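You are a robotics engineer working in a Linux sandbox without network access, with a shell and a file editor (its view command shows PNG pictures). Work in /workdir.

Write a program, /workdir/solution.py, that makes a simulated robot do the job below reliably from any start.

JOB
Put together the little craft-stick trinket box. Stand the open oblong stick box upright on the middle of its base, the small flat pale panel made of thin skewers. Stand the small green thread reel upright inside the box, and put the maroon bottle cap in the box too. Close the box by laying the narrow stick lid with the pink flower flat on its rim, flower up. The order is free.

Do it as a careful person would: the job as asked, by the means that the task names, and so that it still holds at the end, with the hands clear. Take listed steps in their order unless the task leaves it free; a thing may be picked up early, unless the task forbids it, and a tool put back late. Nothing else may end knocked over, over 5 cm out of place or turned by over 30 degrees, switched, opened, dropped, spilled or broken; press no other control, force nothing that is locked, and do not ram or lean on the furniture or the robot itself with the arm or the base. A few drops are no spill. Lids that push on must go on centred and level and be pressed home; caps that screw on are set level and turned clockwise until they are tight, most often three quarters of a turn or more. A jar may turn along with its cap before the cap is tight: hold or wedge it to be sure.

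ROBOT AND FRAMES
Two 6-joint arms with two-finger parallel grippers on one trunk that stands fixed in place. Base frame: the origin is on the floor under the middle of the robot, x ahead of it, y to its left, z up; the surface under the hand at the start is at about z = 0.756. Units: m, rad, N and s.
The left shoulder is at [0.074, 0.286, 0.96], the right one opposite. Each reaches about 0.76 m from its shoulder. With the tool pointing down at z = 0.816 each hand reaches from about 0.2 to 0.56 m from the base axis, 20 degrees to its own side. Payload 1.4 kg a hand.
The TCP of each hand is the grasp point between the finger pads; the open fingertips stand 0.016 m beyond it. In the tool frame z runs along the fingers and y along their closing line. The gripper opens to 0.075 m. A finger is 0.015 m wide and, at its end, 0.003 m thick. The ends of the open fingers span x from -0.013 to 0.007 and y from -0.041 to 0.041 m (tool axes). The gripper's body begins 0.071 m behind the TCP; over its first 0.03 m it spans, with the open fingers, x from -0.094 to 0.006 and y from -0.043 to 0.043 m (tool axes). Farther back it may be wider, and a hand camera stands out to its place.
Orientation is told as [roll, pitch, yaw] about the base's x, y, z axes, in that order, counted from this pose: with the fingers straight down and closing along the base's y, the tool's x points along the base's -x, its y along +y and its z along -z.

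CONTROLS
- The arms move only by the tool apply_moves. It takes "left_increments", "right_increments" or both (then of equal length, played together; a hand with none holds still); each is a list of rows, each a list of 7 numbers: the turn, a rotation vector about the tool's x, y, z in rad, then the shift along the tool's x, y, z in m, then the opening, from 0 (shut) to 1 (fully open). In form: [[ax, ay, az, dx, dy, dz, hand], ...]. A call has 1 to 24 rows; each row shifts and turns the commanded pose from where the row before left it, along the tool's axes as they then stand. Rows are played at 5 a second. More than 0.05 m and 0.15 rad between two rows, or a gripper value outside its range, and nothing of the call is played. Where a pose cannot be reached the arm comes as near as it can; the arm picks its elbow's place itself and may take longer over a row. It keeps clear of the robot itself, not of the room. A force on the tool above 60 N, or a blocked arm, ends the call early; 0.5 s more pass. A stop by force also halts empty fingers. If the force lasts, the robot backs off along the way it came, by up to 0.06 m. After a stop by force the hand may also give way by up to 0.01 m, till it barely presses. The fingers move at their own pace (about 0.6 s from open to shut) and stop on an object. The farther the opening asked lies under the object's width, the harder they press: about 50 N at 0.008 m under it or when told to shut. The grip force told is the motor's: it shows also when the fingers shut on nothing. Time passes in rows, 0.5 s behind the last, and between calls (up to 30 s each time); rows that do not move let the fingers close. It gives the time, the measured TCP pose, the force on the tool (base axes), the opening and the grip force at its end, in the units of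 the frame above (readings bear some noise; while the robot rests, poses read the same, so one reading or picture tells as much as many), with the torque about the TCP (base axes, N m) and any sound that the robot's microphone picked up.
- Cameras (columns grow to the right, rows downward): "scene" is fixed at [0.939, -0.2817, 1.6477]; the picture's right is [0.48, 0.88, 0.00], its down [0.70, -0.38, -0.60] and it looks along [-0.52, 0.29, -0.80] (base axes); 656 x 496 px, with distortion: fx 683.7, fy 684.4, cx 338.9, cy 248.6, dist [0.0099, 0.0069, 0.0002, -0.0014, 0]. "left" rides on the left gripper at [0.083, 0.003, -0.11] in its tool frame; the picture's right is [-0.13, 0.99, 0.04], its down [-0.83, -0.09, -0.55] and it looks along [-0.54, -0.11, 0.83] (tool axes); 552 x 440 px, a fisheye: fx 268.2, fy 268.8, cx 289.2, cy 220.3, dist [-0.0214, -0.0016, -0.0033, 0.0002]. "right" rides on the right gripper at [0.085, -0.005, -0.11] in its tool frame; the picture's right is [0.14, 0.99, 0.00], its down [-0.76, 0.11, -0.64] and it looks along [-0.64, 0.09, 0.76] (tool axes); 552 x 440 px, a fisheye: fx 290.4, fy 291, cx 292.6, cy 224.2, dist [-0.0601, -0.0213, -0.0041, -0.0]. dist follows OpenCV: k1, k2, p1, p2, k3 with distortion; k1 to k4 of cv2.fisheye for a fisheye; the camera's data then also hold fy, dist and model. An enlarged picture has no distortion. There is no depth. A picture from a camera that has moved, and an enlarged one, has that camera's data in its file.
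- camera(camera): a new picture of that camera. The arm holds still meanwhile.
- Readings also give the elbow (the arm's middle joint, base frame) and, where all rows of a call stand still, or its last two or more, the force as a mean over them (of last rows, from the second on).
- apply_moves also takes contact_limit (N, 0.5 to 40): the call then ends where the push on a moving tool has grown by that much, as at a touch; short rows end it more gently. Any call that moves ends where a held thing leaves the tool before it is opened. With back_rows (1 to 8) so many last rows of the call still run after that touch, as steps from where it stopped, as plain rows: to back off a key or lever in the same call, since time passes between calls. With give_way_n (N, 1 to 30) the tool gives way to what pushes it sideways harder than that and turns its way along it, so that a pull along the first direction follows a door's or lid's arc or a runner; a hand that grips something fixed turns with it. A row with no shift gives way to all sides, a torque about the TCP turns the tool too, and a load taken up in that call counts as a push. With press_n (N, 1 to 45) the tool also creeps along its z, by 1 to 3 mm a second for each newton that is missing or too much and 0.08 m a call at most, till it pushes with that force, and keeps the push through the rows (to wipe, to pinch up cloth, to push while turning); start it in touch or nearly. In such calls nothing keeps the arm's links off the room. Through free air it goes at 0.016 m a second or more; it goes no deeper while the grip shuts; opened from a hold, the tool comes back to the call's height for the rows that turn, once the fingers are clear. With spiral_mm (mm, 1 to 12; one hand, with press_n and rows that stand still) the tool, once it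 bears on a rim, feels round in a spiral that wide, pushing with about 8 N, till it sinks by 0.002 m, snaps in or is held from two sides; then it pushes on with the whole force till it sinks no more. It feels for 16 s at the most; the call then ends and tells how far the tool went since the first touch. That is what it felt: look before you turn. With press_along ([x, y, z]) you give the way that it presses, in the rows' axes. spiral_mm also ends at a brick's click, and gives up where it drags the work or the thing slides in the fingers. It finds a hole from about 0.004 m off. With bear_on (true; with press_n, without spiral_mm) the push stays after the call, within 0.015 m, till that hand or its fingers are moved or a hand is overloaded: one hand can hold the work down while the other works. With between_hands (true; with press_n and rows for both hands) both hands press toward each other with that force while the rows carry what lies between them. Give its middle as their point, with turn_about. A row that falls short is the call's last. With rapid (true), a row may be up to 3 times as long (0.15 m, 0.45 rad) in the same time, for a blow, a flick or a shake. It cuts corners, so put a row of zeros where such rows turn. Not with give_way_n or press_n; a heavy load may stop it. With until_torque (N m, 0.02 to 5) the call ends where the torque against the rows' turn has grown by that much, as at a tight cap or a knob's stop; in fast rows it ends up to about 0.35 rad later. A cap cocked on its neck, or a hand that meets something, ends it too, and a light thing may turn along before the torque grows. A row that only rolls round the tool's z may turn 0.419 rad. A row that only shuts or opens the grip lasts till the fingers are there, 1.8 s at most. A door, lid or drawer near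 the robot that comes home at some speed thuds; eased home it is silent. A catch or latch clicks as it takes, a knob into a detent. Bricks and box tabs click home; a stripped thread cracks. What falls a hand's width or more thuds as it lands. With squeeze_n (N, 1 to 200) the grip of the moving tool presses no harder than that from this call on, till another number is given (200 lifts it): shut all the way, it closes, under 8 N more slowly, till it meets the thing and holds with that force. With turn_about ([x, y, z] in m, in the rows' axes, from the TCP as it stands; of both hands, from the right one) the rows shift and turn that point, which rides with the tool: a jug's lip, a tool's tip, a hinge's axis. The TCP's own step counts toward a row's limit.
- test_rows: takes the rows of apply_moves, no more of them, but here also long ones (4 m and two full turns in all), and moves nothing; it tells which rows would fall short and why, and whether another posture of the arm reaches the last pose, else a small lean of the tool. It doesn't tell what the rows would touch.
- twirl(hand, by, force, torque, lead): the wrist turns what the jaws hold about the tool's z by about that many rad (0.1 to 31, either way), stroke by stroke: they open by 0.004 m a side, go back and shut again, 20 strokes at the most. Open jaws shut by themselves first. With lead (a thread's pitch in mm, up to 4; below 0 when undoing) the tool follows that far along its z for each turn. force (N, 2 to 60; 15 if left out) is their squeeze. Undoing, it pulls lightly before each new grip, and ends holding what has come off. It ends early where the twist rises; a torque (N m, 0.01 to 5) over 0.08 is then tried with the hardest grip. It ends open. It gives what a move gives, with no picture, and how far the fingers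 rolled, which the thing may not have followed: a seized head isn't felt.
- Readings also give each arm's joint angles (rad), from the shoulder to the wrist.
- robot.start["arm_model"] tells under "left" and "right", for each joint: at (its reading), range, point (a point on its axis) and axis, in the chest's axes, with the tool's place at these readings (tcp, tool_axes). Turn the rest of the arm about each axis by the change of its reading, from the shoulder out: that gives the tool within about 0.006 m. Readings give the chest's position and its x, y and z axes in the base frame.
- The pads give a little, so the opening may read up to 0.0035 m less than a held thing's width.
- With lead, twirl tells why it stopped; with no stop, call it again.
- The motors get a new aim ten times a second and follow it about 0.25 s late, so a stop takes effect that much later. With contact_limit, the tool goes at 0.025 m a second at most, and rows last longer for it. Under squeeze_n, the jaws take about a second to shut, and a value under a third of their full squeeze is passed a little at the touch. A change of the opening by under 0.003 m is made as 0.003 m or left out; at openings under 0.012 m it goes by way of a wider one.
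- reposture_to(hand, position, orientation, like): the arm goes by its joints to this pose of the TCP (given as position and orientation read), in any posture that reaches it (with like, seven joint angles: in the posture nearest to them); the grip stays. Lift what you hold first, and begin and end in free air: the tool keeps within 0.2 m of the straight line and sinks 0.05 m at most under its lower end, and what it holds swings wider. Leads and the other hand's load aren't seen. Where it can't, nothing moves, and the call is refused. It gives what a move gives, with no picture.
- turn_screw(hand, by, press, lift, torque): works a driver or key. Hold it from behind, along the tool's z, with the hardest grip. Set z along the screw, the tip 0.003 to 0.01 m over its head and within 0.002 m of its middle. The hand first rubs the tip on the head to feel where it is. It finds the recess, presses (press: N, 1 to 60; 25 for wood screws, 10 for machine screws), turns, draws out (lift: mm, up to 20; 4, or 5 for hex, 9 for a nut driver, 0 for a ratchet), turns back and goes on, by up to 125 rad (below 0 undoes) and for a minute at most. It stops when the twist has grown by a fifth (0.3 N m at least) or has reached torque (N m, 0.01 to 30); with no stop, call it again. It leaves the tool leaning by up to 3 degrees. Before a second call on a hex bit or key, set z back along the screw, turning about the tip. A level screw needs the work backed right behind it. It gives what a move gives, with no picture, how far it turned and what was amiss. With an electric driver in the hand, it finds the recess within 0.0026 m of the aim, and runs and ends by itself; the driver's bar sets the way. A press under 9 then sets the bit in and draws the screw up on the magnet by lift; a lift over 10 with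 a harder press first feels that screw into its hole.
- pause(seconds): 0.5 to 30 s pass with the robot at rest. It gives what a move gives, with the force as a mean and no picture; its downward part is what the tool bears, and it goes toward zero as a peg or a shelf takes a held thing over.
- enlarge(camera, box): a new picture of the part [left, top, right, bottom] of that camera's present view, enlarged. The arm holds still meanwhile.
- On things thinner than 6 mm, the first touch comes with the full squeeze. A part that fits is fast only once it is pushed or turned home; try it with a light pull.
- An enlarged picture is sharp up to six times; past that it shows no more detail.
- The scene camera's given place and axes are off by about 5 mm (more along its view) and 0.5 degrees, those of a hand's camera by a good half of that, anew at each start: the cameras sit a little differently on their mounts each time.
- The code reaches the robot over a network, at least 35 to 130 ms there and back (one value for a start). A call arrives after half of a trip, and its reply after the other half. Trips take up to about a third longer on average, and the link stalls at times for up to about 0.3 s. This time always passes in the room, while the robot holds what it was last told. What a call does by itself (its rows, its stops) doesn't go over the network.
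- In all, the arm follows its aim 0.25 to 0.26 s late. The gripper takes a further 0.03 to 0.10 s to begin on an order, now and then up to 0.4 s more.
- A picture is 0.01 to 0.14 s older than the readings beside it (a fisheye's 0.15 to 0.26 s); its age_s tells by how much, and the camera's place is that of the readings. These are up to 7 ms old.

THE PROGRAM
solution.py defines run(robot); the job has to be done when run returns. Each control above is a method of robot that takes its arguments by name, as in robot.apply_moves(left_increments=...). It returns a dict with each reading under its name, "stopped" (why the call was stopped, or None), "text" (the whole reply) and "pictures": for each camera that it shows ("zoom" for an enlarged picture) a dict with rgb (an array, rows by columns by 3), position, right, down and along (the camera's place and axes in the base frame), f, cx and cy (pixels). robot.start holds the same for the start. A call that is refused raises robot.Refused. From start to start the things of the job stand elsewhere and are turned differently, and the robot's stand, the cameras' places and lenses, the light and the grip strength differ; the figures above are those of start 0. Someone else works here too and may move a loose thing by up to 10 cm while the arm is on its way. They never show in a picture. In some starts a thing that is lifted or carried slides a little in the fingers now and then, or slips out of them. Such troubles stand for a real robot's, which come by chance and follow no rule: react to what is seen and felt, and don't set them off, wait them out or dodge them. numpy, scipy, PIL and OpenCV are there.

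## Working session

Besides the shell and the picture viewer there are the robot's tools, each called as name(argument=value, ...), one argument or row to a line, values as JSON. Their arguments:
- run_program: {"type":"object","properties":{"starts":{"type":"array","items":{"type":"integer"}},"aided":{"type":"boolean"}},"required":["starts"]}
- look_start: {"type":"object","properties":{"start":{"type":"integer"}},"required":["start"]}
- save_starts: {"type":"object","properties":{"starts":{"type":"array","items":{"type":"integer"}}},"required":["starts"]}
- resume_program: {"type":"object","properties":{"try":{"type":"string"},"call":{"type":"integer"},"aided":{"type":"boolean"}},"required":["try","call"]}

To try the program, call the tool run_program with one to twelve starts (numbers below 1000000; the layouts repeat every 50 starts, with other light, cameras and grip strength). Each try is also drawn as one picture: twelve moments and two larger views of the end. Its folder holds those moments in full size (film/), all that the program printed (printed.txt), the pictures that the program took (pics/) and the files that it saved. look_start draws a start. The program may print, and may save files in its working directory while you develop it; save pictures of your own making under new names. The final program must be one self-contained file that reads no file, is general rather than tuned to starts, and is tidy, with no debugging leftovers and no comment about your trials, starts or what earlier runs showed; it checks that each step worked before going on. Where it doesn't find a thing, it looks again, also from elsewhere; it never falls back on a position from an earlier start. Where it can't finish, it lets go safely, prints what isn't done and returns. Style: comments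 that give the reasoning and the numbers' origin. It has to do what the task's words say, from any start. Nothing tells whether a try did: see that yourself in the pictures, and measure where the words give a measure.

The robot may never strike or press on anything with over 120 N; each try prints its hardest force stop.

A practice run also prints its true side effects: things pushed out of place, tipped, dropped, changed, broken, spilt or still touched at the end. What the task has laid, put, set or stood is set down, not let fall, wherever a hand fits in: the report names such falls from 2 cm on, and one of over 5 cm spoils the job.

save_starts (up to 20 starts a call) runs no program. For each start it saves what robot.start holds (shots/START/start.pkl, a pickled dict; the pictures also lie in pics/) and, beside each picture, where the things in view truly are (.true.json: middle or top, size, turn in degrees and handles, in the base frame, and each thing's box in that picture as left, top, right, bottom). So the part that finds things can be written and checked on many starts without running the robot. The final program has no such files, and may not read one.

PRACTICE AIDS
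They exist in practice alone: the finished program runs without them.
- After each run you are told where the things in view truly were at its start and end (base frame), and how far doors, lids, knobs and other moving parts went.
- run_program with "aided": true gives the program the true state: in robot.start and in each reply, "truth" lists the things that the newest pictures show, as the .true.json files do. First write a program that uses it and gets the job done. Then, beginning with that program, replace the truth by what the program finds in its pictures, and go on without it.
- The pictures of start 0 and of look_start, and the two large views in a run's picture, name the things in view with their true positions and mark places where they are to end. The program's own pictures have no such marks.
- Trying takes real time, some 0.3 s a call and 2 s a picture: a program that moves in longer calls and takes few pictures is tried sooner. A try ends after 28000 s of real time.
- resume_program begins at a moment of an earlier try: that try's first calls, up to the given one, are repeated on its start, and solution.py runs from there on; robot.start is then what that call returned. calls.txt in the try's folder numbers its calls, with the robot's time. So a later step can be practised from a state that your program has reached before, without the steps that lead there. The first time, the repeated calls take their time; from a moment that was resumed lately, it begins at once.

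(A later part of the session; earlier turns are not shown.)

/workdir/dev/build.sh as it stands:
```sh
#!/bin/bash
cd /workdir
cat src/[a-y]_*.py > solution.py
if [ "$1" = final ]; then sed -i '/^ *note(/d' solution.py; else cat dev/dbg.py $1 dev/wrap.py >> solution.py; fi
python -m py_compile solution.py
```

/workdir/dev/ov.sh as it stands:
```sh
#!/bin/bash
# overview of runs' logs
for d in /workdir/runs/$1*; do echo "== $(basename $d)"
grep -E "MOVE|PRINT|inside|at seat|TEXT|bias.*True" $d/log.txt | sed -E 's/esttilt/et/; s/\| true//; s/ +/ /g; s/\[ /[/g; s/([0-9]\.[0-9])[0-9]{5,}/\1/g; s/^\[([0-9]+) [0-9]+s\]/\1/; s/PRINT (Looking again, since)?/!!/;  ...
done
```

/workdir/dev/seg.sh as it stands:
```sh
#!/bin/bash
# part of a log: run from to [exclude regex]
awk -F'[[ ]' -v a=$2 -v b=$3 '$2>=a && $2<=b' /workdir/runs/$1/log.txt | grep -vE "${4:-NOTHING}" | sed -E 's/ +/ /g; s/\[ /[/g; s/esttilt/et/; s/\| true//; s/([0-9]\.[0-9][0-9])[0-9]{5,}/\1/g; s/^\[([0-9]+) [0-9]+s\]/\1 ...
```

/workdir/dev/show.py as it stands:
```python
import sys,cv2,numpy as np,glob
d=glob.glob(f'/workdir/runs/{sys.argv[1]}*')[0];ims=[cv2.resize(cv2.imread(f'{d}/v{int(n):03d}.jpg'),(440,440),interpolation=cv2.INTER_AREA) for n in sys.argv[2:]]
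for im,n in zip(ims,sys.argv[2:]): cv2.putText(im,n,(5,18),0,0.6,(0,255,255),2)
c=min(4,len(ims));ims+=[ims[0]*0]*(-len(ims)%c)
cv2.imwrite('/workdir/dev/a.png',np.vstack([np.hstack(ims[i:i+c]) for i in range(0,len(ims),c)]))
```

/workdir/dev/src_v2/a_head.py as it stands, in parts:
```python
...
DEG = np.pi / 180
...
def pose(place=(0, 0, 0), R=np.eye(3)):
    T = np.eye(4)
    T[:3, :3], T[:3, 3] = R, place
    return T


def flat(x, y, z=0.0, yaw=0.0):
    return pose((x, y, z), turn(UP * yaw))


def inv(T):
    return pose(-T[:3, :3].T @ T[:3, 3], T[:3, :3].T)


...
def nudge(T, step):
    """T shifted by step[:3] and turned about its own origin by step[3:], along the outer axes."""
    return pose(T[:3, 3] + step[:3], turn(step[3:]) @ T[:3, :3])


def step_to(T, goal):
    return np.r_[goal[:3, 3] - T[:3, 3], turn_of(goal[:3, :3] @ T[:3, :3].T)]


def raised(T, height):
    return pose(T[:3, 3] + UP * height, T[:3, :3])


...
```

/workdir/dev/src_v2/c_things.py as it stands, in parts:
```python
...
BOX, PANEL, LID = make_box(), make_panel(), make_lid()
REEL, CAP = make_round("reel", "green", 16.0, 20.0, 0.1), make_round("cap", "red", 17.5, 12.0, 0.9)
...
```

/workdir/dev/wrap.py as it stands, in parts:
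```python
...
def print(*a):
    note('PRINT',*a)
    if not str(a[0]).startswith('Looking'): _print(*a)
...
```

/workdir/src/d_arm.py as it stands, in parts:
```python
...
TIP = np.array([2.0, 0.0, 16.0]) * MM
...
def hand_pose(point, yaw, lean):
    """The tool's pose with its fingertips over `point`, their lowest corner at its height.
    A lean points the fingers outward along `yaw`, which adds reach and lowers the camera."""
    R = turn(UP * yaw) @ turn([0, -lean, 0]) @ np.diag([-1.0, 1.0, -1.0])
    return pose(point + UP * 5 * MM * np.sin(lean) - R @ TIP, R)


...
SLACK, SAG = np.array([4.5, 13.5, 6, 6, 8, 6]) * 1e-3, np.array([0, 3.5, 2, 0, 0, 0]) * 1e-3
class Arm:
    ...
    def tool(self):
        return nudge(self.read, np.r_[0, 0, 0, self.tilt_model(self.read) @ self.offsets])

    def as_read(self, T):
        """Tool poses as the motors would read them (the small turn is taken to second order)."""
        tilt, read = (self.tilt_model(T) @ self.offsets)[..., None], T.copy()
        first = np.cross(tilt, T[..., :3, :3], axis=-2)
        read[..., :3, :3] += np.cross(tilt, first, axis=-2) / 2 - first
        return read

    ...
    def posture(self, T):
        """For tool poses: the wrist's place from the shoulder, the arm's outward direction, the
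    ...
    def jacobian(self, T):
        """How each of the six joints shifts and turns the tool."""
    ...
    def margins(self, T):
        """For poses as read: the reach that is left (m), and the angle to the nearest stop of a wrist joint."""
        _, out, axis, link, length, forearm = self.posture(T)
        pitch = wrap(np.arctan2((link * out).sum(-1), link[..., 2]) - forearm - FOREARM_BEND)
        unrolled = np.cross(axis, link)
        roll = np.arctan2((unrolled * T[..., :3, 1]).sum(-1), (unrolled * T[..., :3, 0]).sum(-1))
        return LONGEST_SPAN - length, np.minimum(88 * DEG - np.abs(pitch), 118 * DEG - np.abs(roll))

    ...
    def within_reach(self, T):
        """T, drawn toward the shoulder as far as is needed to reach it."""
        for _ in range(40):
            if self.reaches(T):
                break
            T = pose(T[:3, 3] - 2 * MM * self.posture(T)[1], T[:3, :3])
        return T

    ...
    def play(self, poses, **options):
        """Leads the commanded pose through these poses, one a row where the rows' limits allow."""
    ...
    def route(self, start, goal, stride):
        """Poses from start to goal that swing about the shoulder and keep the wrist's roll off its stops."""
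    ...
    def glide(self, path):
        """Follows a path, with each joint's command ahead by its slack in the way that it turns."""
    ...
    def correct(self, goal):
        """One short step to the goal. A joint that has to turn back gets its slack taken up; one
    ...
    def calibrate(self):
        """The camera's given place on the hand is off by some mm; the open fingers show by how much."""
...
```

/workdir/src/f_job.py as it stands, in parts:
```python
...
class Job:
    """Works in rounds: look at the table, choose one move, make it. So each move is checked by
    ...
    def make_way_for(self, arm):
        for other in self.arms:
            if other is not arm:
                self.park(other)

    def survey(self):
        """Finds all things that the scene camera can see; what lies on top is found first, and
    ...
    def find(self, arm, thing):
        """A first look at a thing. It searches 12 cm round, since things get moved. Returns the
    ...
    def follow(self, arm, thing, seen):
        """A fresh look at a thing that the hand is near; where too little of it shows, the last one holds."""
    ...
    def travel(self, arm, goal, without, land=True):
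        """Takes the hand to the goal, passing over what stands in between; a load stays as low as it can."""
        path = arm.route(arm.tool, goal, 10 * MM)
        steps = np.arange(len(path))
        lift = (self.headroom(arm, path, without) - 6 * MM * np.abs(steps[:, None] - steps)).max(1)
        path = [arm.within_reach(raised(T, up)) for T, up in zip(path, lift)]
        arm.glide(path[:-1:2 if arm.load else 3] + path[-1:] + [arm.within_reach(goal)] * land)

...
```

```bash
cd /workdir; dev/ov.sh 020
```

```text
== 020_start0
10 MOVE box to [44. -6.] right lean 20 c 12.4 [-3.6 0. 45.4]
59 seat -0. -0.1 -2.1 [432.8 -60. 756. ] yaw 105 tilt 2 err [1.4 -1.1 3.1] et 2.5
74 MOVE cap to box left lean 30 c 2.8 [-6.3 16.5 22.9]
103 bias left [-7.8 -0.3 4.1] shift [-11.8 -18.3 -1.5] True
149 seat -0.5 0.8 -0.6 [442. -83. 765.] yaw -123 tilt 0 err [-7.7 -13.5 9.5] et 1.2
178 inside cap [-20.9 -1.7 9.4] 0 true [-22.4 -2.5 9. ]
178 MOVE reel to box left lean 20 c 3.6 [-3.6 0. 30.4]
185 bias left [-3.8 3.7 1.5] shift [46.9 35.1 -2.7] True
185 !! the reel is not where it was.
202 inside cap [-20.9 -1.7 9.4] 0 true [-22.4 -2.5 9. ]
202 MOVE reel to box left lean 30 c 3.9 [-6.3 0. 30.4]
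274 seat -1.4 1.1 -0.9 [430. -43. 769.] yaw 31 tilt 1 err [-0.5 -12.7 9.7] et 0.9
302 inside reel [20. -0.7 8.7] 0 true [18.6 -0.3 9. ]
304 inside cap [-20.9 -1.6 9.4] 0 true [-22.5 -2.1 9. ]
304 MOVE box to panel right lean 30 c 3.3 [-42.4 6.3 50.4]
339 seat 1.5 0.4 0.4 [553.6 -16.8 762. ] yaw 112 tilt 1 err [0.9 -2.9 3.3] et 0.2
365 inside reel [20.9 -1.4 9.1] 0 true [18.9 -0.6 9. ]
370 inside cap [-20.4 -3. 9.1] 0 true [-22.1 -3.4 9. ]
370 MOVE lid to box right lean 30 c 3.9 [30.4 15.9 25.4]
395 TEXT clock: 371.1 []
396 !! the right arm stopped: stopped in row 10 (right hand): the held thing left the tool; the commanded pose is now the measured
420 inside reel [20.8 -1.5 9.5] 0 true [18.9 -0.6 9. ]
436 inside cap [-21.8 -3. 9.1] 0 true [-22.1 -3.4 9. ]
436 MOVE lid to box right lean 30 c 3.3 [28.3 15.5 25.4]
652 seat -1.3 -0.4 -1.5 [465. -54. 756.] yaw 120 tilt 0 err [-4.6 -3.6 2. ] et 0.4
658 !! the hand does not get lined up.
679 inside reel [20.1 -1.8 9.5] 2 true [18.6 -1.5 9. ]
684 inside cap [-19.2 -1. 12.4] 0 true [-23. -3. 9.]
684 MOVE lid to box left lean 30 c 3.3 [32.5 15.5 25.4]
797 seat -0.8 3.3 -3.9 [564.1 -20.5 808. ] yaw 112 tilt 1 err [-12.6 -10. 12.4] et 1.2
828 MOVE lid to box right lean 40 c 1006.4 [30.4 18.4 24.8]
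828 !!Giving up, since no hand can take the lid where it belongs.
850 !!Not done: the lid does not lie flat on the box.
== 020_start3
12 MOVE box to panel right lean 30 c 13.4 [3.8 -28.4 50.4]
59 seat 1.5 -0.4 -1. [486.4 -10.7 771. ] yaw -108 tilt 1 err [-1.8 8.2 7.2] et 0.7
81 MOVE cap to box left lean 20 c 2.5 [-3.6 -16.5 22.9]
153 seat -2.4 1.1 -1. [495. 11. 780.] yaw 164 tilt 2 err [-2.5 -12. 9.8] et 0.7
196 inside cap [-19.9 2.8 6.4] 3 true [-22.4 1.8 9. ]
196 MOVE reel to box right lean 40 c 6.8 [-8.8 0. 29.8]
302 seat 0.3 0.4 -0.4 [475. -44. 788.] yaw 75 tilt 3 err [-0.4 6.9 6.7] et 1.6
332 MOVE box to panel right lean 20 c 2.5 [3.6 -0. 45.4]
375 seat -1. -2.6 0.4 [486.4 -7.8 771. ] yaw -106 tilt 0 err [-0.7 7.8 7.1] et 0.1
409 inside reel [21. -3.4 8.5] 0 true [19.1 -4.3 9. ]
421 inside cap [-19.8 3.7 8.5] 8 true [-22.1 1.6 9. ]
421 MOVE lid to box right lean 0 c 3.4 [29.7 7.7 24. ]
487 seat 0. 1.1 -5.7 [480.2 -7.4 817. ] yaw -107 tilt 2 err [4.7 10.9 9.5] et 0.5
566 inside cap [0.5 19.2 9.1] 0 true [-22.1 1.2 9. ]
646 !!Giving up, since the reel is not to be found.
672 !!Not done: the cap is not in its place in the box.
672 !!Not done: the reel is not in its place in the box.
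672 !!Not done: the lid does not lie flat on the box.
== 020_start7
10 MOVE box to [46. -14.] right lean 0 c 14.8 [2. 0. 44.]
14 bias right [-4. 4. -7.7] shift [-50.7 18.5 -7.7] True
14 !! the box is not where it was.
27 MOVE box to [46. -14.] right lean 10 c 14.3 [-0.8 0. 45. ]
66 seat 0.1 -0.5 0.9 [457.8 -137.9 751. ] yaw 106 tilt 0 err [-1.8 -1.9 0.4] et 0.2
87 MOVE cap to box left lean 40 c 4.3 [-8.8 16.5 22.3]
178 seat -0.8 -0.6 -0.3 [467. -167. 760.] yaw -74 tilt 1 err [-6.6 -7.7 9.6] et 1.4
206 inside cap [-19.3 -1.1 11.1] 0 true [-20. -0.7 9. ]
206 MOVE reel to box left lean 30 c 4.9 [-6.3 0. 30.4]
277 seat -0.1 1. 0.6 [454. -126. 762.] yaw -102 tilt 0 err [0.5 -4.8 8.7] et 0.4
309 inside reel [20.8 0.5 8.4] 0 true [18.1 1.2 9. ]
314 inside cap [-19.5 -0.1 10.6] 2 true [-22.3 -0.4 9. ]
314 MOVE box to panel right lean 30 c 2.8 [-6.3 0. 45.4]
356 seat 0.2 -0.3 -0. [515.7 -9.5 758. ] yaw 46 tilt 1 err [-4.2 0.4 3.7] et 0.2
386 inside reel [18.6 -0.2 8.7] 0 true [16.9 0.5 9. ]
391 inside cap [-19.9 -1.6 13.2] 0 true [-21.4 -1.6 9. ]
391 MOVE lid to box right lean 30 c 4.4 [-10.3 0. 17.4]
451 seat -0.3 0.1 -2.7 [518.8 -12.6 803. ] yaw 48 tilt 0 err [-6.1 1.5 5.9] et 0.4
478 MOVE lid to [60. 14.] left lean 30 c 5.6 [30.4 15.9 25.4]
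531 seat -1.8 1.9 2.3 [603.8 134.6 751. ] yaw 76 tilt 0 err [-6.4 -3.2 6.1] et 0.7
562 inside reel [18. 0.4 8.8] 0 true [16.2 1. 9. ]
567 inside cap [-20.4 -0.7 13.5] 0 true [-22.1 -0.5 9. ]
567 MOVE box to panel right lean 30 c 3.3 [-8.7 -27.6 50.4]
601 bias right [-2.2 -1.3 -5.8] shift [16.4 1.2 -1.4] True
615 seat -1.7 -0.9 -0.1 [517.7 -6.5 758. ] yaw 46 tilt 1 err [-3.4 -1.6 4.4] et 1.1
661 inside reel [18.1 0.7 8.8] 0 true [16.2 -0.1 9. ]
663 inside cap [-19. -1.6 10.8] 0 true [-20.7 -2.3 9. ]
663 MOVE box to panel right lean 30 c 3.3 [-8.7 -27.6 50.4]
686 TEXT clock: 580.6 []
687 !! the right arm stopped: stopped in row 9 (right hand): the held thing left the tool; the commanded pose is now the measured 
709 MOVE box to panel right lean 30 c 2.8 [-6.3 0. 45.4]
756 seat 1.4 0.6 0.9 [511.7 -6.5 758. ] yaw 46 tilt 1 err [-4. -0.6 3.3] et 0.3
789 inside reel [14.6 -7.2 9. ] 0 true [13.2 -7.2 9. ]
794 inside cap [-20.5 -5.4 13.7] 0 true [-22.8 -5.8 9. ]
794 MOVE lid to box left lean 30 c 2.8 [30.4 15.9 25.4]
854 seat -0.9 0.4 -1.1 [515.8 -10.6 803. ] yaw 47 tilt 1 err [-6.2 -2. 5.4] et 1.1
880 !!The trinket box is put together.
== 020_start8
10 MOVE box to panel left lean 30 c 10.9 [-6.3 0. 45.4]
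57 seat 2.1 -1.2 -0.7 [499.7 84.9 764. ] yaw 5 tilt 0 err [-5.3 -1.6 -0.6] et 0.5
73 MOVE cap to box left lean 20 c 2.5 [-3.6 16.5 22.9]
154 seat -1.3 -1.6 -0.4 [480. 81. 773.] yaw -69 tilt 2 err [-1.8 2.3 1.8] et 0.4
182 inside cap [-19.9 -0.7 13.2] 1 true [-21.8 -1. 9. ]
182 MOVE reel to box left lean 20 c 5.5 [-3.6 0. 30.4]
244 seat 0.8 0.3 -0.2 [515. 88. 779.] yaw 82 tilt 2 err [-0.6 1.2 0.5] et 0.3
270 inside reel [17.3 -0. 8.8] 0 true [15.5 0.8 9. ]
275 inside cap [-19. -3.5 7.8] 10 true [-21.8 -1. 9. ]
275 MOVE lid to box left lean 10 c 3.1 [30.4 8.8 25. ]
335 seat -0.9 0.2 -1.9 [496.4 90.1 810. ] yaw -175 tilt 1 err [0.2 -0.7 1.6] et 1.2
493 !!Giving up, since the cap is not to be found.
524 !!Not done: the box does not stand on the middle of its base.
524 !!Not done: the cap is not in its place in the box.
524 !!Not done: the reel is not in its place in the box.
524 !!Not done: the lid does not lie flat on the box.
```

```bash
cd /workdir; dev/seg.sh 020_start8 336 372 "fit (reel|cap)" 110 | head -50; echo; dev/seg.sh 020_start3 488 520 "fit (reel|cap)" 110 | head -40
```

```text
336 opened 48.9 of 48.9
346 fit lid 0 0.34 [-2.1 6.9 -6.1 -0.1 -0.1 0.1] #223
347 fit lid 0 0.18 [1.5 1.1 -0.3 -0. 0. -3.4] #224
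348 fit lid 0 0.15 [0.9 -0.2 0.5 -0. 0. -3.6] #225
349 fit lid 0 0.24 [1.7 3.9 0.3 -0.1 -0. -1.9] #226
350 fit lid 0 0.09 [0.7 0.1 0.9 0. 0. 0.9] #227
351 fit lid 0 0.06 [1.3 2.1 -0.8 -0. -0. 0. ] #228
351 fit lid 0.15 0.31 [1.6 1. 1.7 3. -1.6 -1.3] #229
351 fit lid 0.15 0.17 [2.5 0.2 2. 7. -2.2 -4.4] #230
351 fit lid 0.15 0.2 [0.8 0.1 2. -6.6 1.6 -0.8] #231
351 fit lid 0.15 0.25 [2.2 0.8 0.8 1.8 -3.2 -1.9] #232
351 fit lid 0.15 0.09 [1.5 -1.2 0.9 3.6 3. 1.6] #233
351 fit lid 0.15 0.09 [1.3 0.8 1.5 -3. 6.8 0.9] #234
352 fit box 0 0.51 [1.6 -6.6 11.6 0.3 0.1 -2.5] #235
352 fit box 0 0.34 [0.8 -2.4 4.2 0. 0.2 -6.9] #236
352 fit box 0 0.5 [2.5 -3.5 5.4 0.2 0.2 -0. ] #237
352 fit box 0 0.22 [2.6 -2.1 4.9 0.1 0. 1.8] #238
353 fit box 0 0.16 [-0.3 -2.2 0.1 0. -0. 0.7] #239
353 fit box 0 0.16 [-0.4 0.1 0.4 -0. 0. -1.5] #240
354 fit box 0 0.04 [-0.8 -0.7 0.4 0. -0. 0.1] #241
354 fit box 0 0.04 [1.6 -2.2 -0.6 0. 0. -0.5] #242
354 fit box 0.15 0.47 [-1.8 0.3 2.5 1.6 -0.1 -2.7] #243
354 fit box 0.15 0.35 [-0. -3.4 5.2 -0.4 1.4 -6.4] #244
354 fit box 0.15 0.49 [0.3 -2.8 4.3 0.2 2.5 1.5] #245
354 fit box 0.15 0.2 [-3.2 -0.7 2.6 0.4 5.1 3. ] #246
354 fit box 0.15 0.16 [0. -0.8 -0. 0.8 -0.4 0.2] #247
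354 fit box 0.15 0.14 [-0.1 -1.2 0.1 -0.4 -0.3 -0.9] #248
354 fit box 0.15 0.04 [-0.5 -1. 0.3 0.5 -0.2 0. ] #249
354 fit box 0.15 0.04 [1.4 -2. -0.5 0.3 0.6 -0.5] #250
355 fit panel 0 0.85 [-0.8 1.1 -1.9 0. 0. -0. ] #251
362 fit lid 0 0.37 [5.3 -6.7 11. -0. 0.1 -7.5] #258
363 fit lid 0 0.19 [2.3 2.7 0.4 -0. -0. -1.9] #259
364 fit lid 0 0.48 [-1.2 1.5 0.8 0. 0. 0.5] #260
365 fit lid 0 0.25 [2. 2.5 0.3 0. 0. -1.4] #261
366 fit lid 0 0.24 [1.7 3.3 0.7 -0.1 -0. -1.9] #262
366 fit lid 0.15 0.42 [2. -2.4 3.4 -0.6 4.5 -5. ] #263
366 fit lid 0.15 0.23 [2.7 1.6 0.1 7.5 -0.3 -4.4] #264
366 fit lid 0.15 0.53 [-2. 0.9 -0.4 -5.4 1.7 1.8] #265
366 fit lid 0.15 0.31 [1.4 -1.1 -1.6 -8.9 5.8 0.2] #266
366 fit lid 0.15 0.26 [2.2 0.8 0.8 1.7 -2.9 -1.9] #267
366 survey panel  [499.9 82.6 758. ] yaw 6 tilt 0 err [-8.4 6. 2. ] et 0.0
366 survey box  [499.7 86.9 765. ] yaw 5 tilt 0 err [-8.2 5.3 2. ] et 0.0
368 search box [(0.44, [0.0, -4.0]), (0.19, [36.0, -16.0]), (0.2, [16.0, -64.0])] #268
369 fit box 0 0.54 [0.4 0. -0.7 0.2 0. 0.4] #269
369 fit box 0 0.37 [1.6 -0.1 -1.1 0. 0. 6.9] #270
370 fit box 0 0.26 [-3. -1.3 -0.5 -0. 0. 0. ] #271
370 fit box 0 0.22 [-0.9 -1.2 1.2 0. 0. -2. ] #272
371 fit box 0 0.29 [2.7 0.4 -3.3 -0.1 0.1 7.8] #273
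371 fit box 0 0.21 [6.4 0.5 -0.8 -0. 0. 7.1] #274
371 fit box 0 0.53 [0.8 -4. -0.7 0.2 0. 0.4] #275

488 opened 46.9 of 47.0
497 fit lid 0 0.39 [-1.7 0.1 2.4 0.1 -0. -2.5] #390
498 fit lid 0 0.22 [0.2 -0.7 2.7 -0. -0. -2.3] #391
499 fit lid 0 0.17 [3.2 -3. 1.3 0.1 0.1 2.1] #392
500 fit lid 0 0.18 [5. -2.9 3.7 0. 0.2 -0.6] #393
501 fit lid 0 0.1 [-1.4 0.8 -1.9 -0. -0. 1.5] #394
502 fit lid 0 0.14 [-0.9 3. -1.5 -0. -0.1 -0.7] #395
502 fit lid 0.15 0.46 [9.8 -7. 12.8 0.6 14.4 0.8] #396
502 fit lid 0.15 0.28 [-0.7 -0.5 0.2 4.1 3.5 -4.8] #397
502 fit lid 0.15 0.24 [1.8 -2.4 -1.6 5.7 -3.2 0.7] #398
502 fit lid 0.15 0.21 [1.6 -2.2 -0.4 -2.9 3.1 -2.7] #399
502 fit lid 0.15 0.13 [-0.6 2.6 1. -6.7 1.4 1.3] #400
502 fit lid 0.15 0.18 [1.4 0.8 -0.3 8.2 -2.1 -1.8] #401
503 fit box 0 0.49 [5.4 -6.1 8.4 0.2 0.6 -2.5] #402
503 fit box 0 0.33 [-0.3 2.5 -1.5 -0.1 -0. 4. ] #403
503 fit box 0 0.52 [1.7 -1. 2.2 -0. -0.1 -0.1] #404
503 fit box 0 0.35 [-5.7 1.4 -7.1 -0.1 -0. 6.4] #405
504 fit box 0 0.36 [-16.7 10.1 -24.4 -0.3 -0.8 -2.6] #406
504 fit box 0 0.16 [1.5 1.3 -0.5 0. -0.1 -0.9] #407
505 fit box 0 0.2 [-0.5 0.3 -0.8 -0. -0. 1.1] #408
505 fit box 0 0.12 [0.4 -2.1 0.5 -0. 0. -3.5] #409
505 fit box 0.15 0.54 [-1.5 -1.2 -0.1 -3.7 2.3 1.1] #410
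505 fit box 0.15 0.37 [0.6 2.2 -1.8 -0.4 -1.1 4. ] #411
505 fit box 0.15 0.52 [2.8 -1.9 3.6 -0.1 -0.2 -0. ] #412
505 fit box 0.15 0.37 [-2.6 0.4 -6.9 -0.8 -2.9 6.2] #413
505 fit box 0.15 0.31 [1.7 1. -3.3 0.3 -3.7 -4. ] #414
505 fit box 0.15 0.16 [2.9 1.9 -1. -1.6 -1.4 1. ] #415
505 fit box 0.15 0.21 [0.6 -1.4 0.1 -3.9 0. 3.6] #416
505 fit box 0.15 0.2 [-6. -3.2 3.2 -2.1 7.5 -3. ] #417
506 fit panel 0 0.65 [6.8 -4.8 8.6 0. -0. -0.1] #418
506 fit panel 0 0.62 [7.4 -2.3 8.8 0.1 -0. 1.1] #419
507 fit panel 0 0.29 [1.1 1.3 -2.9 0. 0.1 -0.5] #420
508 fit panel 0 0.2 [-1.8 -1.2 -0.3 -0. -0. -3.7] #421
515 fit lid 0 0.2 [4.9 -0.9 2.1 0. -0. 0.6] #428
516 fit lid 0 0.11 [-1.5 1.1 -2.1 -0. -0. 1.5] #429
517 fit lid 0 0.44 [2.9 2. -2.1 -0. -0. -3.7] #430
518 fit lid 0 0.34 [2.4 -0.5 0. 0. 0. 5. ] #431
519 fit lid 0 0.23 [2. -0.6 -2.3 -0. -0. 2.9] #432
520 fit lid 0 0.28 [-0.3 -2.8 0.1 -0. -0. 3.4] #433
520 fit lid 0.15 0.26 [2.7 1.2 0.4 6.4 2.9 -2.7] #434
```

```bash
cd /workdir; sed -i 's/(440,440)/(496,396)/' dev/show.py; python dev/show.py 020_start8 223 260 235; cp dev/a.png dev/b.png; python dev/show.py 020_start3 390 430 404; python -c "
import cv2,numpy as np
cv2.imwrite('dev/a.png',np.vstack([cv2.imread('dev/b.png'),cv2.imread('dev/a.png')]))"; ls runs/020_start8/pics | wc -l; ls runs/020_start8/pics | sed -n '7,8p;$p'
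```

```text
708
004_scene.json
004_scene.png
561_zoom.png
```

View /workdir/dev/a.png

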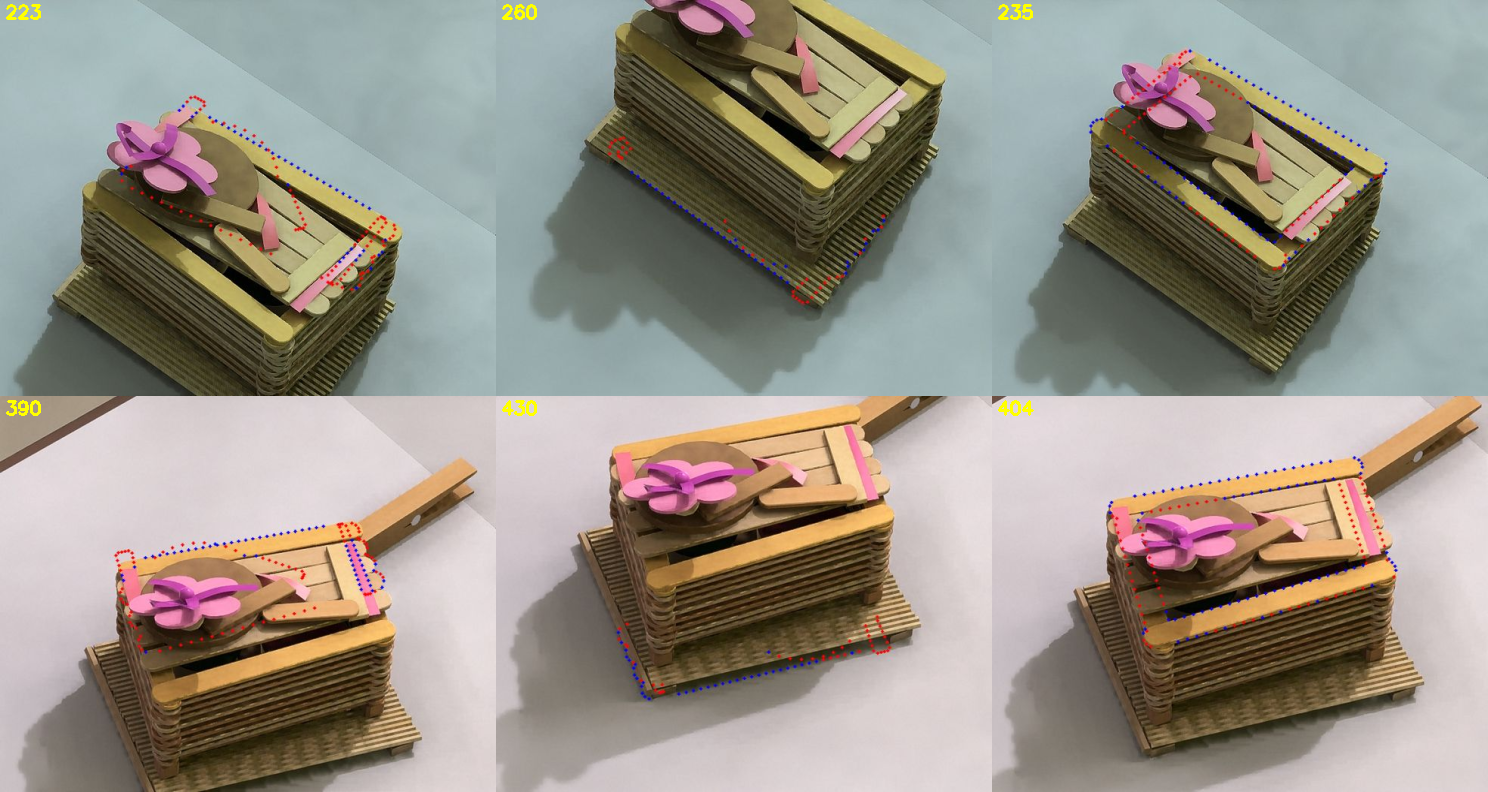

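```bash
cd /workdir; dev/seg.sh 020_start0 383 397 "  fit" 200; dev/seg.sh 020_start0 455 500 "fit box" 170
```

```text
384 look lid 0.66  [384.1 -241.7 756. ] yaw 89 tilt 0 err [-6.7 1.2 0.2] et 0.0
384 miss [0.6 -0.5 -14. 0. -0. -0. ] press -0.0 stalls 0 lead [2.9 11.9 -5.1 -3.7 9.2 1.3] margins [280.2 86.7]
386 look lid 0.63  [384.1 -241.7 756. ] yaw 89 tilt 0 err [-6.9 -0.4 0.1] et 0.0
386 miss [0.2 -0.1 -7.5 0. 0. -0. ] press 0.0 stalls 0 lead [-1. 13.3 -0.6 0.4 6.4 2.6] margins [282.6 84.7]
388 look lid 0.64  [384.1 -241.7 756. ] yaw 89 tilt 0 err [-6.9 -0.2 0.3] et 0.0
388 miss [1.1 0.1 -3.9 0. -0. -0. ] press 0.4 stalls 0 lead [-2.2 15. -0.5 -1.2 6.3 2.4] margins [284.2 83.7]
390 look lid 0.65  [384.1 -241.7 756. ] yaw 89 tilt 0 err [-6.8 -0.7 0.4] et 0.0
390 miss [1.6 0.3 0.6 0. -0. -0. ] press -0.0 stalls 0 lead [-0.7 10.6 -2.6 -6.5 6.3 4.2] margins [284. 83.2]
392 gap 36.8 expected 36.0
394 hold lid 36.8 0  [383.1 -242.7 774. ] yaw 89 tilt 0 err [-6.6 0.7 0.7] et 0.3
394 seat cost 0.0 [0. 0. 43.8] 0
395 TEXT clock: 371.1 []
396 PRINT Looking again, since the right arm stopped: stopped in row 10 (right hand): the held thing left the tool; the commanded pose is now the measured one.
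455 fit lid 0 0.79 [-0.6 1.5 -0.1 0. 0.1 0.1] #291
455 look lid 0.74  [467.2 -176.1 756. ] yaw 100 tilt 0 err [-6.7 -0.7 1. ] et 0.0
455 miss [0.5 0.2 -16.9 -0. -0. -0. ] press 0.5 stalls 0 lead [-0.3 14.9 2. -4.2 -3.4 -0. ] margins [193.4 82.7]
457 fit lid 0 0.8 [-0.2 -0.2 -0.2 0.1 0. 0. ] #292
457 look lid 0.74  [467.2 -176.1 756. ] yaw 100 tilt 0 err [-6.8 -0.9 0.8] et 0.0
457 miss [-0.4 -0.1 -12. -0. -0. -0. ] press 1.0 stalls 0 lead [0.1 16.5 4.7 -8.3 -3.2 0.3] margins [193.8 83.7]
459 fit lid 0 0.8 [0.1 -0.3 -0.1 0.1 -0. -0. ] #293
459 look lid 0.72  [467.2 -176.1 756. ] yaw 100 tilt 0 err [-6.7 -1.2 0.7] et 0.0
459 miss [0.2 -0. -6.5 -0. -0. -0. ] press 1.1 stalls 0 lead [0.8 16.9 4.5 -8.3 -2.9 0.9] margins [195.4 85. ]
461 fit lid 0 0.81 [0. 0.9 0.1 0.1 -0.1 0.2] #294
461 look lid 0.71  [467.2 -176.1 756. ] yaw 100 tilt 0 err [-6.7 -0.3 0.8] et 0.0
461 miss [-0.1 -0.2 -3.7 -0. -0. 0. ] press 0.8 stalls 0 lead [-1.3 15.9 5.8 -7.5 -2.8 0.7] margins [195.6 85.6]
463 fit lid 0 0.82 [-0.1 -0.1 -0.2 0.1 -0. -0. ] #295
463 look lid 0.7  [467.2 -176.1 756. ] yaw 100 tilt 0 err [-6.8 -0.4 0.6] et 0.0
463 miss [-0.1 -0.2 -0.9 -0. -0. -0. ] press 0.8 stalls 0 lead [-1.1 15.6 4.7 -5.2 -2.5 0.9] margins [196.5 86.3]
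465 gap 35.3 expected 36.0
467 fit lid 0 0.71 [-0.5 0.2 -0.6 0.2 -0.4 0.8] #296
467 fit lid 0.08 0.71 [-0.5 0.3 -0.6 0.3 -0.4 0.8] #297
467 fit lid 0.08 0.7 [-0.6 0.1 -8.4 0.2 -0.5 0.8] #298
467 fit lid 0.08 0.69 [7.2 -0.1 -4. 0.2 -0.6 0.7] #299
467 fit lid 0.08 0.12 [-1.7 0.3 1.1 2.3 7.5 -0.3] #300
468 fit lid 0.08 0.14 [2. -2.2 -4.2 0.5 3.8 0.1] #301
468 fit lid 0.08 0.7 [3.1 0.2 -1.7 0.1 11.4 0.7] #302
468 fit lid 0.08 0.71 [-3.8 0.4 1.3 0.5 -12.2 0.8] #303
468 fit lid 0.08 0.47 [5.6 -0.2 -2.8 0.3 18. -1.1] #304
468 fit lid 0.08 0.29 [-1.5 1.5 5.1 -0. -1.2 0.1] #305
468 hold lid 35.3 0  [467.2 -176.2 776. ] yaw 98 tilt 0 err [-6. 0.3 1.4] et 0.5
468 seat cost 0.0 [0. 0. 43.8] 0
470 fit lid 0 0.65 [-0. -0. -0. 0. 0. 0.] #306
470 fit lid 0.08 0.65 [0.1 0. -0.2 0.3 0.2 0.2] #307
470 fit lid 0.08 0.64 [-0.1 -0.1 -7.8 0.3 0.1 0.2] #308
470 fit lid 0.08 0.42 [5.1 -1.2 -2.5 -1.9 4.3 1.1] #309
470 fit lid 0.08 0.37 [-4.4 -0.1 -0.4 -1.7 15. 3.9] #310
471 fit lid 0.08 0.14 [4.9 -1.3 -1.7 -0.7 -3. 2.1] #311
471 fit lid 0.08 0.65 [3.5 -0.1 -1.2 0.1 11.9 0.1] #312
471 fit lid 0.08 0.64 [-3. 0.2 1.5 0.5 -11.6 0.2] #313
471 fit lid 0.08 0.46 [4.5 -0.8 -3. 1. 11.6 -3.1] #314
471 fit lid 0.08 0.25 [-2.3 1.7 4. -0.6 -6.4 0.1] #315
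471 hold lid 35.3 0  [435.1 -18.5 784. ] yaw 112 tilt 1 err [-6.5 -1.7 3.2] et 0.4
472 search box [(0.49, [4.0, 4.0]), (0.17, [42.0, -2.0]), (0.18, [14.0, 58.0])] #316
475 look box 0.74  [553.6 -16.8 763. ] yaw 112 tilt 0 err [5.3 2.5 0.5] et 0.0
475 bias right [-1. 1.8 -3.5] shift [8.1 4.9 -0.7] False
475 seat cost 0.4 [0. 0. 43.8] 0
477 fit lid 0 0.55 [0. -0. -0. 0. -0. 0.] #326
477 fit lid 0.08 0.56 [0.1 0.1 -0.2 0.3 0.1 0.2] #327
477 fit lid 0.08 0.54 [-0.1 -0.1 -7.8 0.2 -0.1 0.2] #328
477 fit lid 0.08 0.44 [4.9 -1.5 -2.6 -1.4 5. 2.1] #329
477 fit lid 0.08 0.17 [-2.4 0.3 -0.8 -0.5 -3. 1. ] #330
478 fit lid 0.08 0.17 [3.9 -1.7 -2.7 -1.5 2.9 2. ] #331
478 fit lid 0.08 0.54 [3.6 -0.1 -1.1 0.1 11.8 0.2] #332
478 fit lid 0.08 0.45 [-3.1 0.5 0.9 0.6 -9.5 0.4] #333
478 fit lid 0.08 0.21 [4.3 -1.2 -2.5 0.1 4.1 -0.4] #334
478 fit lid 0.08 0.28 [-0.8 1.5 5.4 -0.6 -0.8 -0.5] #335
478 hold lid 35.3 0  [560.1 -10.5 819. ] yaw 112 tilt 1 err [-4. -3.7 3.5] et 0.2
479 look box 0.48  [553.6 -16.8 763. ] yaw 112 tilt 0 err [1.8 -1.3 1.7] et 0.0
480 fit lid 0 0.57 [0. 0. -0. 0. -0. 0.] #337
480 fit lid 0.08 0.58 [0.1 0.1 -0.1 0.2 0.1 0.2] #338
480 hold lid 35.3 0  [560.1 -10.5 819. ] yaw 112 tilt 1 err [-4. -3.7 3.5] et 0.2
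480 miss [-0.7 -3.9 -14.1 0. -0. 0. ] press 0.7 stalls 0 lead [-8.7 22.4 -18.8 7.7 -13.1 -10.2] margins [30.3 49.2]
482 look box 0.37  [553.6 -16.8 763. ] yaw 112 tilt 0 err [1.7 -2.1 2.5] et 0.0
483 fit lid 0 0.56 [0. 0. 0. 0. 0. 0.] #340
483 fit lid 0.08 0.7 [-0.5 -0. -0.6 0.5 -2.5 -0.4] #341
483 hold lid 35.3 0.08  [558.1 -13.5 811. ] yaw 112 tilt 1 err [-4.4 -4.3 4.6] et 2.0
483 miss [1.5 -1.2 -6.3 -1. 1.8 -0.3] press -0.6 stalls 0 lead [-7.5 -14.5 3.8 -6.6 -6.6 -4.3] margins [34.1 50.5]
485 look box 0.45  [553.6 -16.8 763. ] yaw 112 tilt 0 err [0.1 -2.7 1.1] et 0.0
486 fit lid 0 0.56 [0.1 0. 0. -0. 0. 0. ] #343
486 fit lid 0.08 0.64 [0.5 0.1 0.4 -0.2 2.6 0.5] #344
486 hold lid 35.3 0.08  [560.1 -14.5 815. ] yaw 112 tilt 3 err [-4.7 -3.8 4.6] et 2.3
486 miss [-1.7 -1.2 -11.7 1.3 -1.9 0.3] press 2.5 stalls 0 lead [-6.8 18.2 -4.8 2.3 -5.3 -3.7] margins [23.7 45.2]
488 look box 0.17  [553.6 -16.8 763. ] yaw 112 tilt 0 err [2.3 -0.8 2.3] et 0.0
489 fit lid 0 0.54 [0. 0. 0. 0. -0. 0.] #346
489 fit lid 0.08 0.59 [-0.4 -0.1 -0.1 0.3 -1.5 -0.1] #347
489 hold lid 35.3 0  [555.1 -17.5 809. ] yaw 112 tilt 1 err [-4.2 -3.6 4.8] et 0.8
489 miss [5. 3.4 -4.7 0. -0. 0. ] press -1.4 stalls 0 lead [-6.6 -16.1 -0.9 -5.8 -5. -4. ] margins [37.2 51.2]
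491 look box 0.45  [553.6 -16.8 763. ] yaw 112 tilt 0 err [0.5 -2. 0.1] et 0.0
492 fit lid 0 0.62 [-0. -0. -0. 0.1 -0.1 -0. ] #349
492 fit lid 0.08 0.65 [-0. -0. -0.1 0.1 -0.4 0. ] #350
492 hold lid 35.3 0  [560.1 -14.5 813. ] yaw 112 tilt 1 err [-4. -3.2 6.5] et 0.2
492 miss [-2. -1.1 -12.5 0. -0. 0. ] press 2.5 stalls 0 lead [-6. 23.3 -16.1 12.4 -2.3 -2.5] margins [32.2 49.8]
494 look box 0.21  [553.6 -16.8 763. ] yaw 112 tilt 0 err [2.6 -0.3 1.2] et 0.0
495 fit lid 0 0.57 [0. 0.1 0. 0. -0.1 0.1] #352
495 fit lid 0.08 0.64 [-1.6 -0. -1.4 1.7 -7.3 -1.2] #353
495 hold lid 35.3 0  [558.1 -16.5 809. ] yaw 112 tilt 0 err [-4.5 -3.6 3.6] et 0.6
495 miss [2.5 3. -4.6 0. -0. 0. ] press -2.0 stalls 0 lead [-4.1 -19.8 11.3 -10.4 -0.9 -3.4] margins [34.5 50.7]
497 look box 0.4  [553.6 -16.8 763. ] yaw 112 tilt 0 err [0.6 0.2 1.8] et 0.0
498 fit lid 0 0.57 [-0.1 -0. -0.1 0.1 -0.1 -0. ] #355
498 fit lid 0.08 0.63 [-0.2 -0.1 -0.1 0.3 -1.2 0. ] #356
498 hold lid 35.1 0  [560.1 -14.5 814. ] yaw 112 tilt 0 err [-5.1 -1.8 3.3] et 0.4
498 miss [-0.9 -0.3 -8.7 0. -0. 0. ] press 0.8 stalls 0 lead [0.7 19.2 -12.9 6. -1.2 -1.7] margins [31.3 49.5]
500 look box 0.34  [553.6 -16.8 763. ] yaw 112 tilt 0 err [-0. 0.1 2. ] et 0.0
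```

```bash
cd /workdir; cat > dev/exp7.py <<'E'
import itertools
SCAT=np.array([0.7,2,3,2.5,1.5,1.5])*1e-3
def choose(arm,goal,centre,ways):
    J=arm.jacobian(arm.read);lever=arm.tool[:3,:3]@centre[:3,3]
    Jc=np.r_[J[:3]+np.cross(J[3:].T,lever).T,J[3:]]
    W=np.array([1,1,0.5,0.03,0.03,0.03]);miss=W*step_to(arm.tool@centre,goal@centre);A=W[:,None]*Jc
    best=None
    for use in itertools.product((0,1),repeat=6):
        want=np.linalg.lstsq(A*use,miss,rcond=None)[0]*use
        noise=np.linalg.norm(A,axis=0)*np.where(want*ways<0,0.5*SLACK,SCAT*np.array(use))
        c=np.sum((A@want-miss)**2)+np.sum(noise**2)
        if best is None or c<best[0]: best=c,want
    return J,best[1]
def v0(arm,goal,centre):
    miss=step_to(arm.tool@centre,goal@centre);miss[3:]*=np.linalg.norm(miss[3:])>2*DEG
    arm.correct(nudge(arm.tool@centre,miss)@inv(centre))
def v1(arm,goal,centre):
    J,want=choose(arm,goal,centre,arm.ways)
    lead,usual=arm.lead(),SLACK*np.sign(want)
    new=np.where(want==0,lead,np.where(want*arm.ways<0,0.8*usual,0.75*lead+0.25*usual))
    arm.ways=np.where(want==0,arm.ways,np.sign(want))
    arm.play([nudge(arm.command,arm.jacobian(arm.command)@(want+new-lead))]);return want
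def v2(arm,goal,centre):
    J,want=choose(arm,goal,centre,arm.ways)
    ways=np.where(want==0,arm.ways,np.sign(want));kick=0.85*SLACK*(ways-arm.ways);arm.ways=ways
    arm.play([nudge(arm.command,arm.jacobian(arm.command)@(want+kick))]);return want
def run(robot):
    job=Job(robot);job.survey();rng=np.random.default_rng(1);out=[]
    for side,thing,yaw,lean in ((1,PANEL,25,20),(1,PANEL,100,30),(1,BOX,0,20),(0,REEL,-60,30)):
        arm=job.arms[side];job.make_way_for(arm)
        hand=hand_pose(np.array([0.015,0,thing.height+0.012]),0,lean*DEG)
        def target(p): return flat(*p[:3,3],yaw*DEG)@hand
        job.travel(arm,arm.within_reach(raised(target(job.places[thing]),0.07)),());arm.calibrate()
        seen,_=job.find(arm,thing)
        shift=np.zeros(3)
        if thing is PANEL: shift=arm.posture(target(seen))[1]*(arm.margins(arm.as_read(target(seen)))[0]-(0.025 if yaw<50 else 0.035))
        for rep in range(2):
            away=np.r_[rng.normal(size=2)*0.015,0.02];jumps=rng.normal(size=(9,3))*[0.0008,0.0008,0]
            for v,f in enumerate((v0,v1,v2)):
                top=pose(shift)@raised(target(seen),0.05)
                arm.glide([arm.within_reach(T) for T in arm.route(arm.tool,pose(away)@top,0.02)+arm.route(pose(away)@top,top,0.02)])
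                arm.ways=(arm.lead()/SLACK).clip(-1,1);rows=[]
                seen=job.follow(arm,thing,seen)
                for k in range(9):
                    g=lambda: pose(shift+jumps[k])@raised(target(seen),0.045-0.005*k)
                    w=f(arm,g(),pose(TIP));e0=step_to(arm.tool@pose(TIP),g()@pose(TIP))
                    seen=job.follow(arm,thing,seen)
                    rows.append(np.r_[e0,step_to(arm.tool@pose(TIP),g()@pose(TIP)),np.zeros(6) if w is None else w,arm.margins(arm.read)[0]])
                out.append((side,thing.name,yaw,v,np.array(rows)))
    pickle.dump(out,open('out.pkl','wb'))
E
dev/build.sh dev/exp7.py; rm -rf runs/01*/pics runs/01*/v*.jpg
cat > dev/t11.py <<'E'
import pickle,numpy as np,sys,glob
np.set_printoptions(precision=1,suppress=True,linewidth=200)
for d in sorted(glob.glob(f'/workdir/runs/{sys.argv[1]}*')):
  out=pickle.load(open(d+'/out.pkl','rb'));keys=sorted({o[:4] for o in out})
  for k in keys:
    R=np.array([o[4] for o in out if o[:4]==k]);rd=np.hypot(R[...,0],R[...,1])*1e3;tr=np.hypot(R[...,6],R[...,7])*1e3
    rms=lambda a:np.sqrt(np.mean(a**2))
    print(k,f'margin {R[0,0,-1]*1e3:.0f} first {tr[:,0]} read rms {rms(rd[:,1:]):.1f} true rms {rms(tr[:,1:]):.1f} max {tr[:,1:].max():.1f} z {rms(R[:,1:,8])*1e3:.1f} rot max {np.linalg.norm(R[:,1:,9:12],axis=-1).max()*57.3:.1f} used',(R[:,1:,12:18]!=0).mean((0,1)))
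E
```

```text
(no output)
```

run_program(
  starts=[0],
  aided=true,
)

```text
start 0: the program ran to its end; ended at 318 s after 511 calls; force stops 0; side effects: none; picture: runs/021_start0/film.png
truly, at the start (base frame, m): stick box middle [0.518, -0.142, 0.779], turned -9.0 degrees; middle of the skewer panel, across the skewers top [0.555, -0.019, 0.763], turned -154.0 degrees; green thread reel middle [0.405, 0.151, 0.766], turned 107.0 degrees; stick box top [0.518, -0.145, 0.765], turned -5.0 degrees; maroon bottle cap middle [0.538, 0.262, 0.762], turned -120.0 degrees; flower lid middle [0.381, -0.241, 0.769], turned 95.0 degrees; peg lever middle [0.443, 0.069, 0.767], turned to -0.0 degrees (shut 0.0, open 16.0); clamping peg middle [0.444, 0.075, 0.76], turned -96.0 degrees; skewer panel middle [0.555, -0.019, 0.76], turned -154.0 degrees
truly, at the end (base frame, m): stick box middle [0.518, -0.142, 0.779], turned -9.0 degrees; middle of the skewer panel, across the skewers top [0.555, -0.019, 0.763], turned -154.0 degrees; green thread reel middle [0.405, 0.151, 0.766], turned 107.0 degrees; stick box top [0.518, -0.145, 0.765], turned -5.0 degrees; maroon bottle cap middle [0.538, 0.262, 0.762], turned -120.0 degrees; flower lid middle [0.381, -0.241, 0.769], turned 95.0 degrees; peg lever middle [0.443, 0.069, 0.767], turned to -0.0 degrees (shut 0.0, open 16.0); clamping peg middle [0.444, 0.075, 0.76], turned -96.0 degrees; skewer panel middle [0.555, -0.019, 0.76], turned -154.0 degrees; pen stand with a star middle [0.737, 0.047, 0.798], turned -171.0 degrees; braided stick pot middle [0.827, 0.071, 0.883], turned -88.0 degrees; square stick pot middle [0.789, -0.078, 0.779], turned -137.0 degrees; turf offcut middle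 [0.804, 0.355, 0.76], turned -96.0 degrees
truly, parts that move: peg lever turns from 0 (shut) to 16 (open) degrees: -0 at the start, -0 to -0 on the way, -0 at the end
```

```bash
cd /workdir; python dev/t11.py 021
```

```text
(0, 'reel', -60, 0) margin 191 first [2.7 1.6] read rms 1.0 true rms 1.6 max 2.8 z 0.8 rot max 1.4 used [0. 0. 0. 0. 0. 0.]
(0, 'reel', -60, 1) margin 196 first [2.1 0.1] read rms 1.2 true rms 1.4 max 2.7 z 0.9 rot max 2.7 used [0.3 0.9 0.1 0.8 0.4 0.7]
(0, 'reel', -60, 2) margin 195 first [1.2 0.7] read rms 1.7 true rms 1.9 max 4.7 z 1.1 rot max 2.9 used [0.3 0.9 0.1 0.8 0.4 0.6]
(1, 'box', 0, 0) margin 48 first [2.5 0.8] read rms 1.6 true rms 1.6 max 3.2 z 2.5 rot max 2.2 used [0. 0. 0. 0. 0. 0.]
(1, 'box', 0, 1) margin 43 first [1.5 3.1] read rms 1.5 true rms 1.5 max 3.4 z 1.5 rot max 3.0 used [0.2 0.9 0.1 0.7 0.1 0.6]
(1, 'box', 0, 2) margin 42 first [1.4 0.8] read rms 1.4 true rms 1.4 max 2.2 z 1.7 rot max 3.3 used [0.2 0.9 0.1 0.6 0.1 0.8]
(1, 'panel', 25, 0) margin 12 first [6.5 6.2] read rms 1.7 true rms 2.0 max 3.8 z 2.9 rot max 1.9 used [0. 0. 0. 0. 0. 0.]
(1, 'panel', 25, 1) margin 15 first [1.8 1.9] read rms 1.2 true rms 1.2 max 2.1 z 2.3 rot max 2.1 used [0.3 0.  1.  1.  0.2 0.6]
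(1, 'panel', 25, 2) margin 13 first [1.1 1.5] read rms 1.3 true rms 1.7 max 3.8 z 2.4 rot max 2.7 used [0.2 0.  1.  1.  0.3 0.6]
(1, 'panel', 100, 0) margin 24 first [2.5 1.9] read rms 1.4 true rms 1.7 max 2.7 z 1.9 rot max 2.2 used [0. 0. 0. 0. 0. 0.]
(1, 'panel', 100, 1) margin 23 first [6.3 0.6] read rms 1.5 true rms 1.6 max 3.1 z 2.0 rot max 3.2 used [0.3 0.4 0.5 0.8 0.2 0.4]
(1, 'panel', 100, 2) margin 24 first [6.  1.4] read rms 2.4 true rms 2.8 max 5.4 z 2.5 rot max 2.4 used [0.2 0.9 0.1 0.8 0.5 0.5]
```

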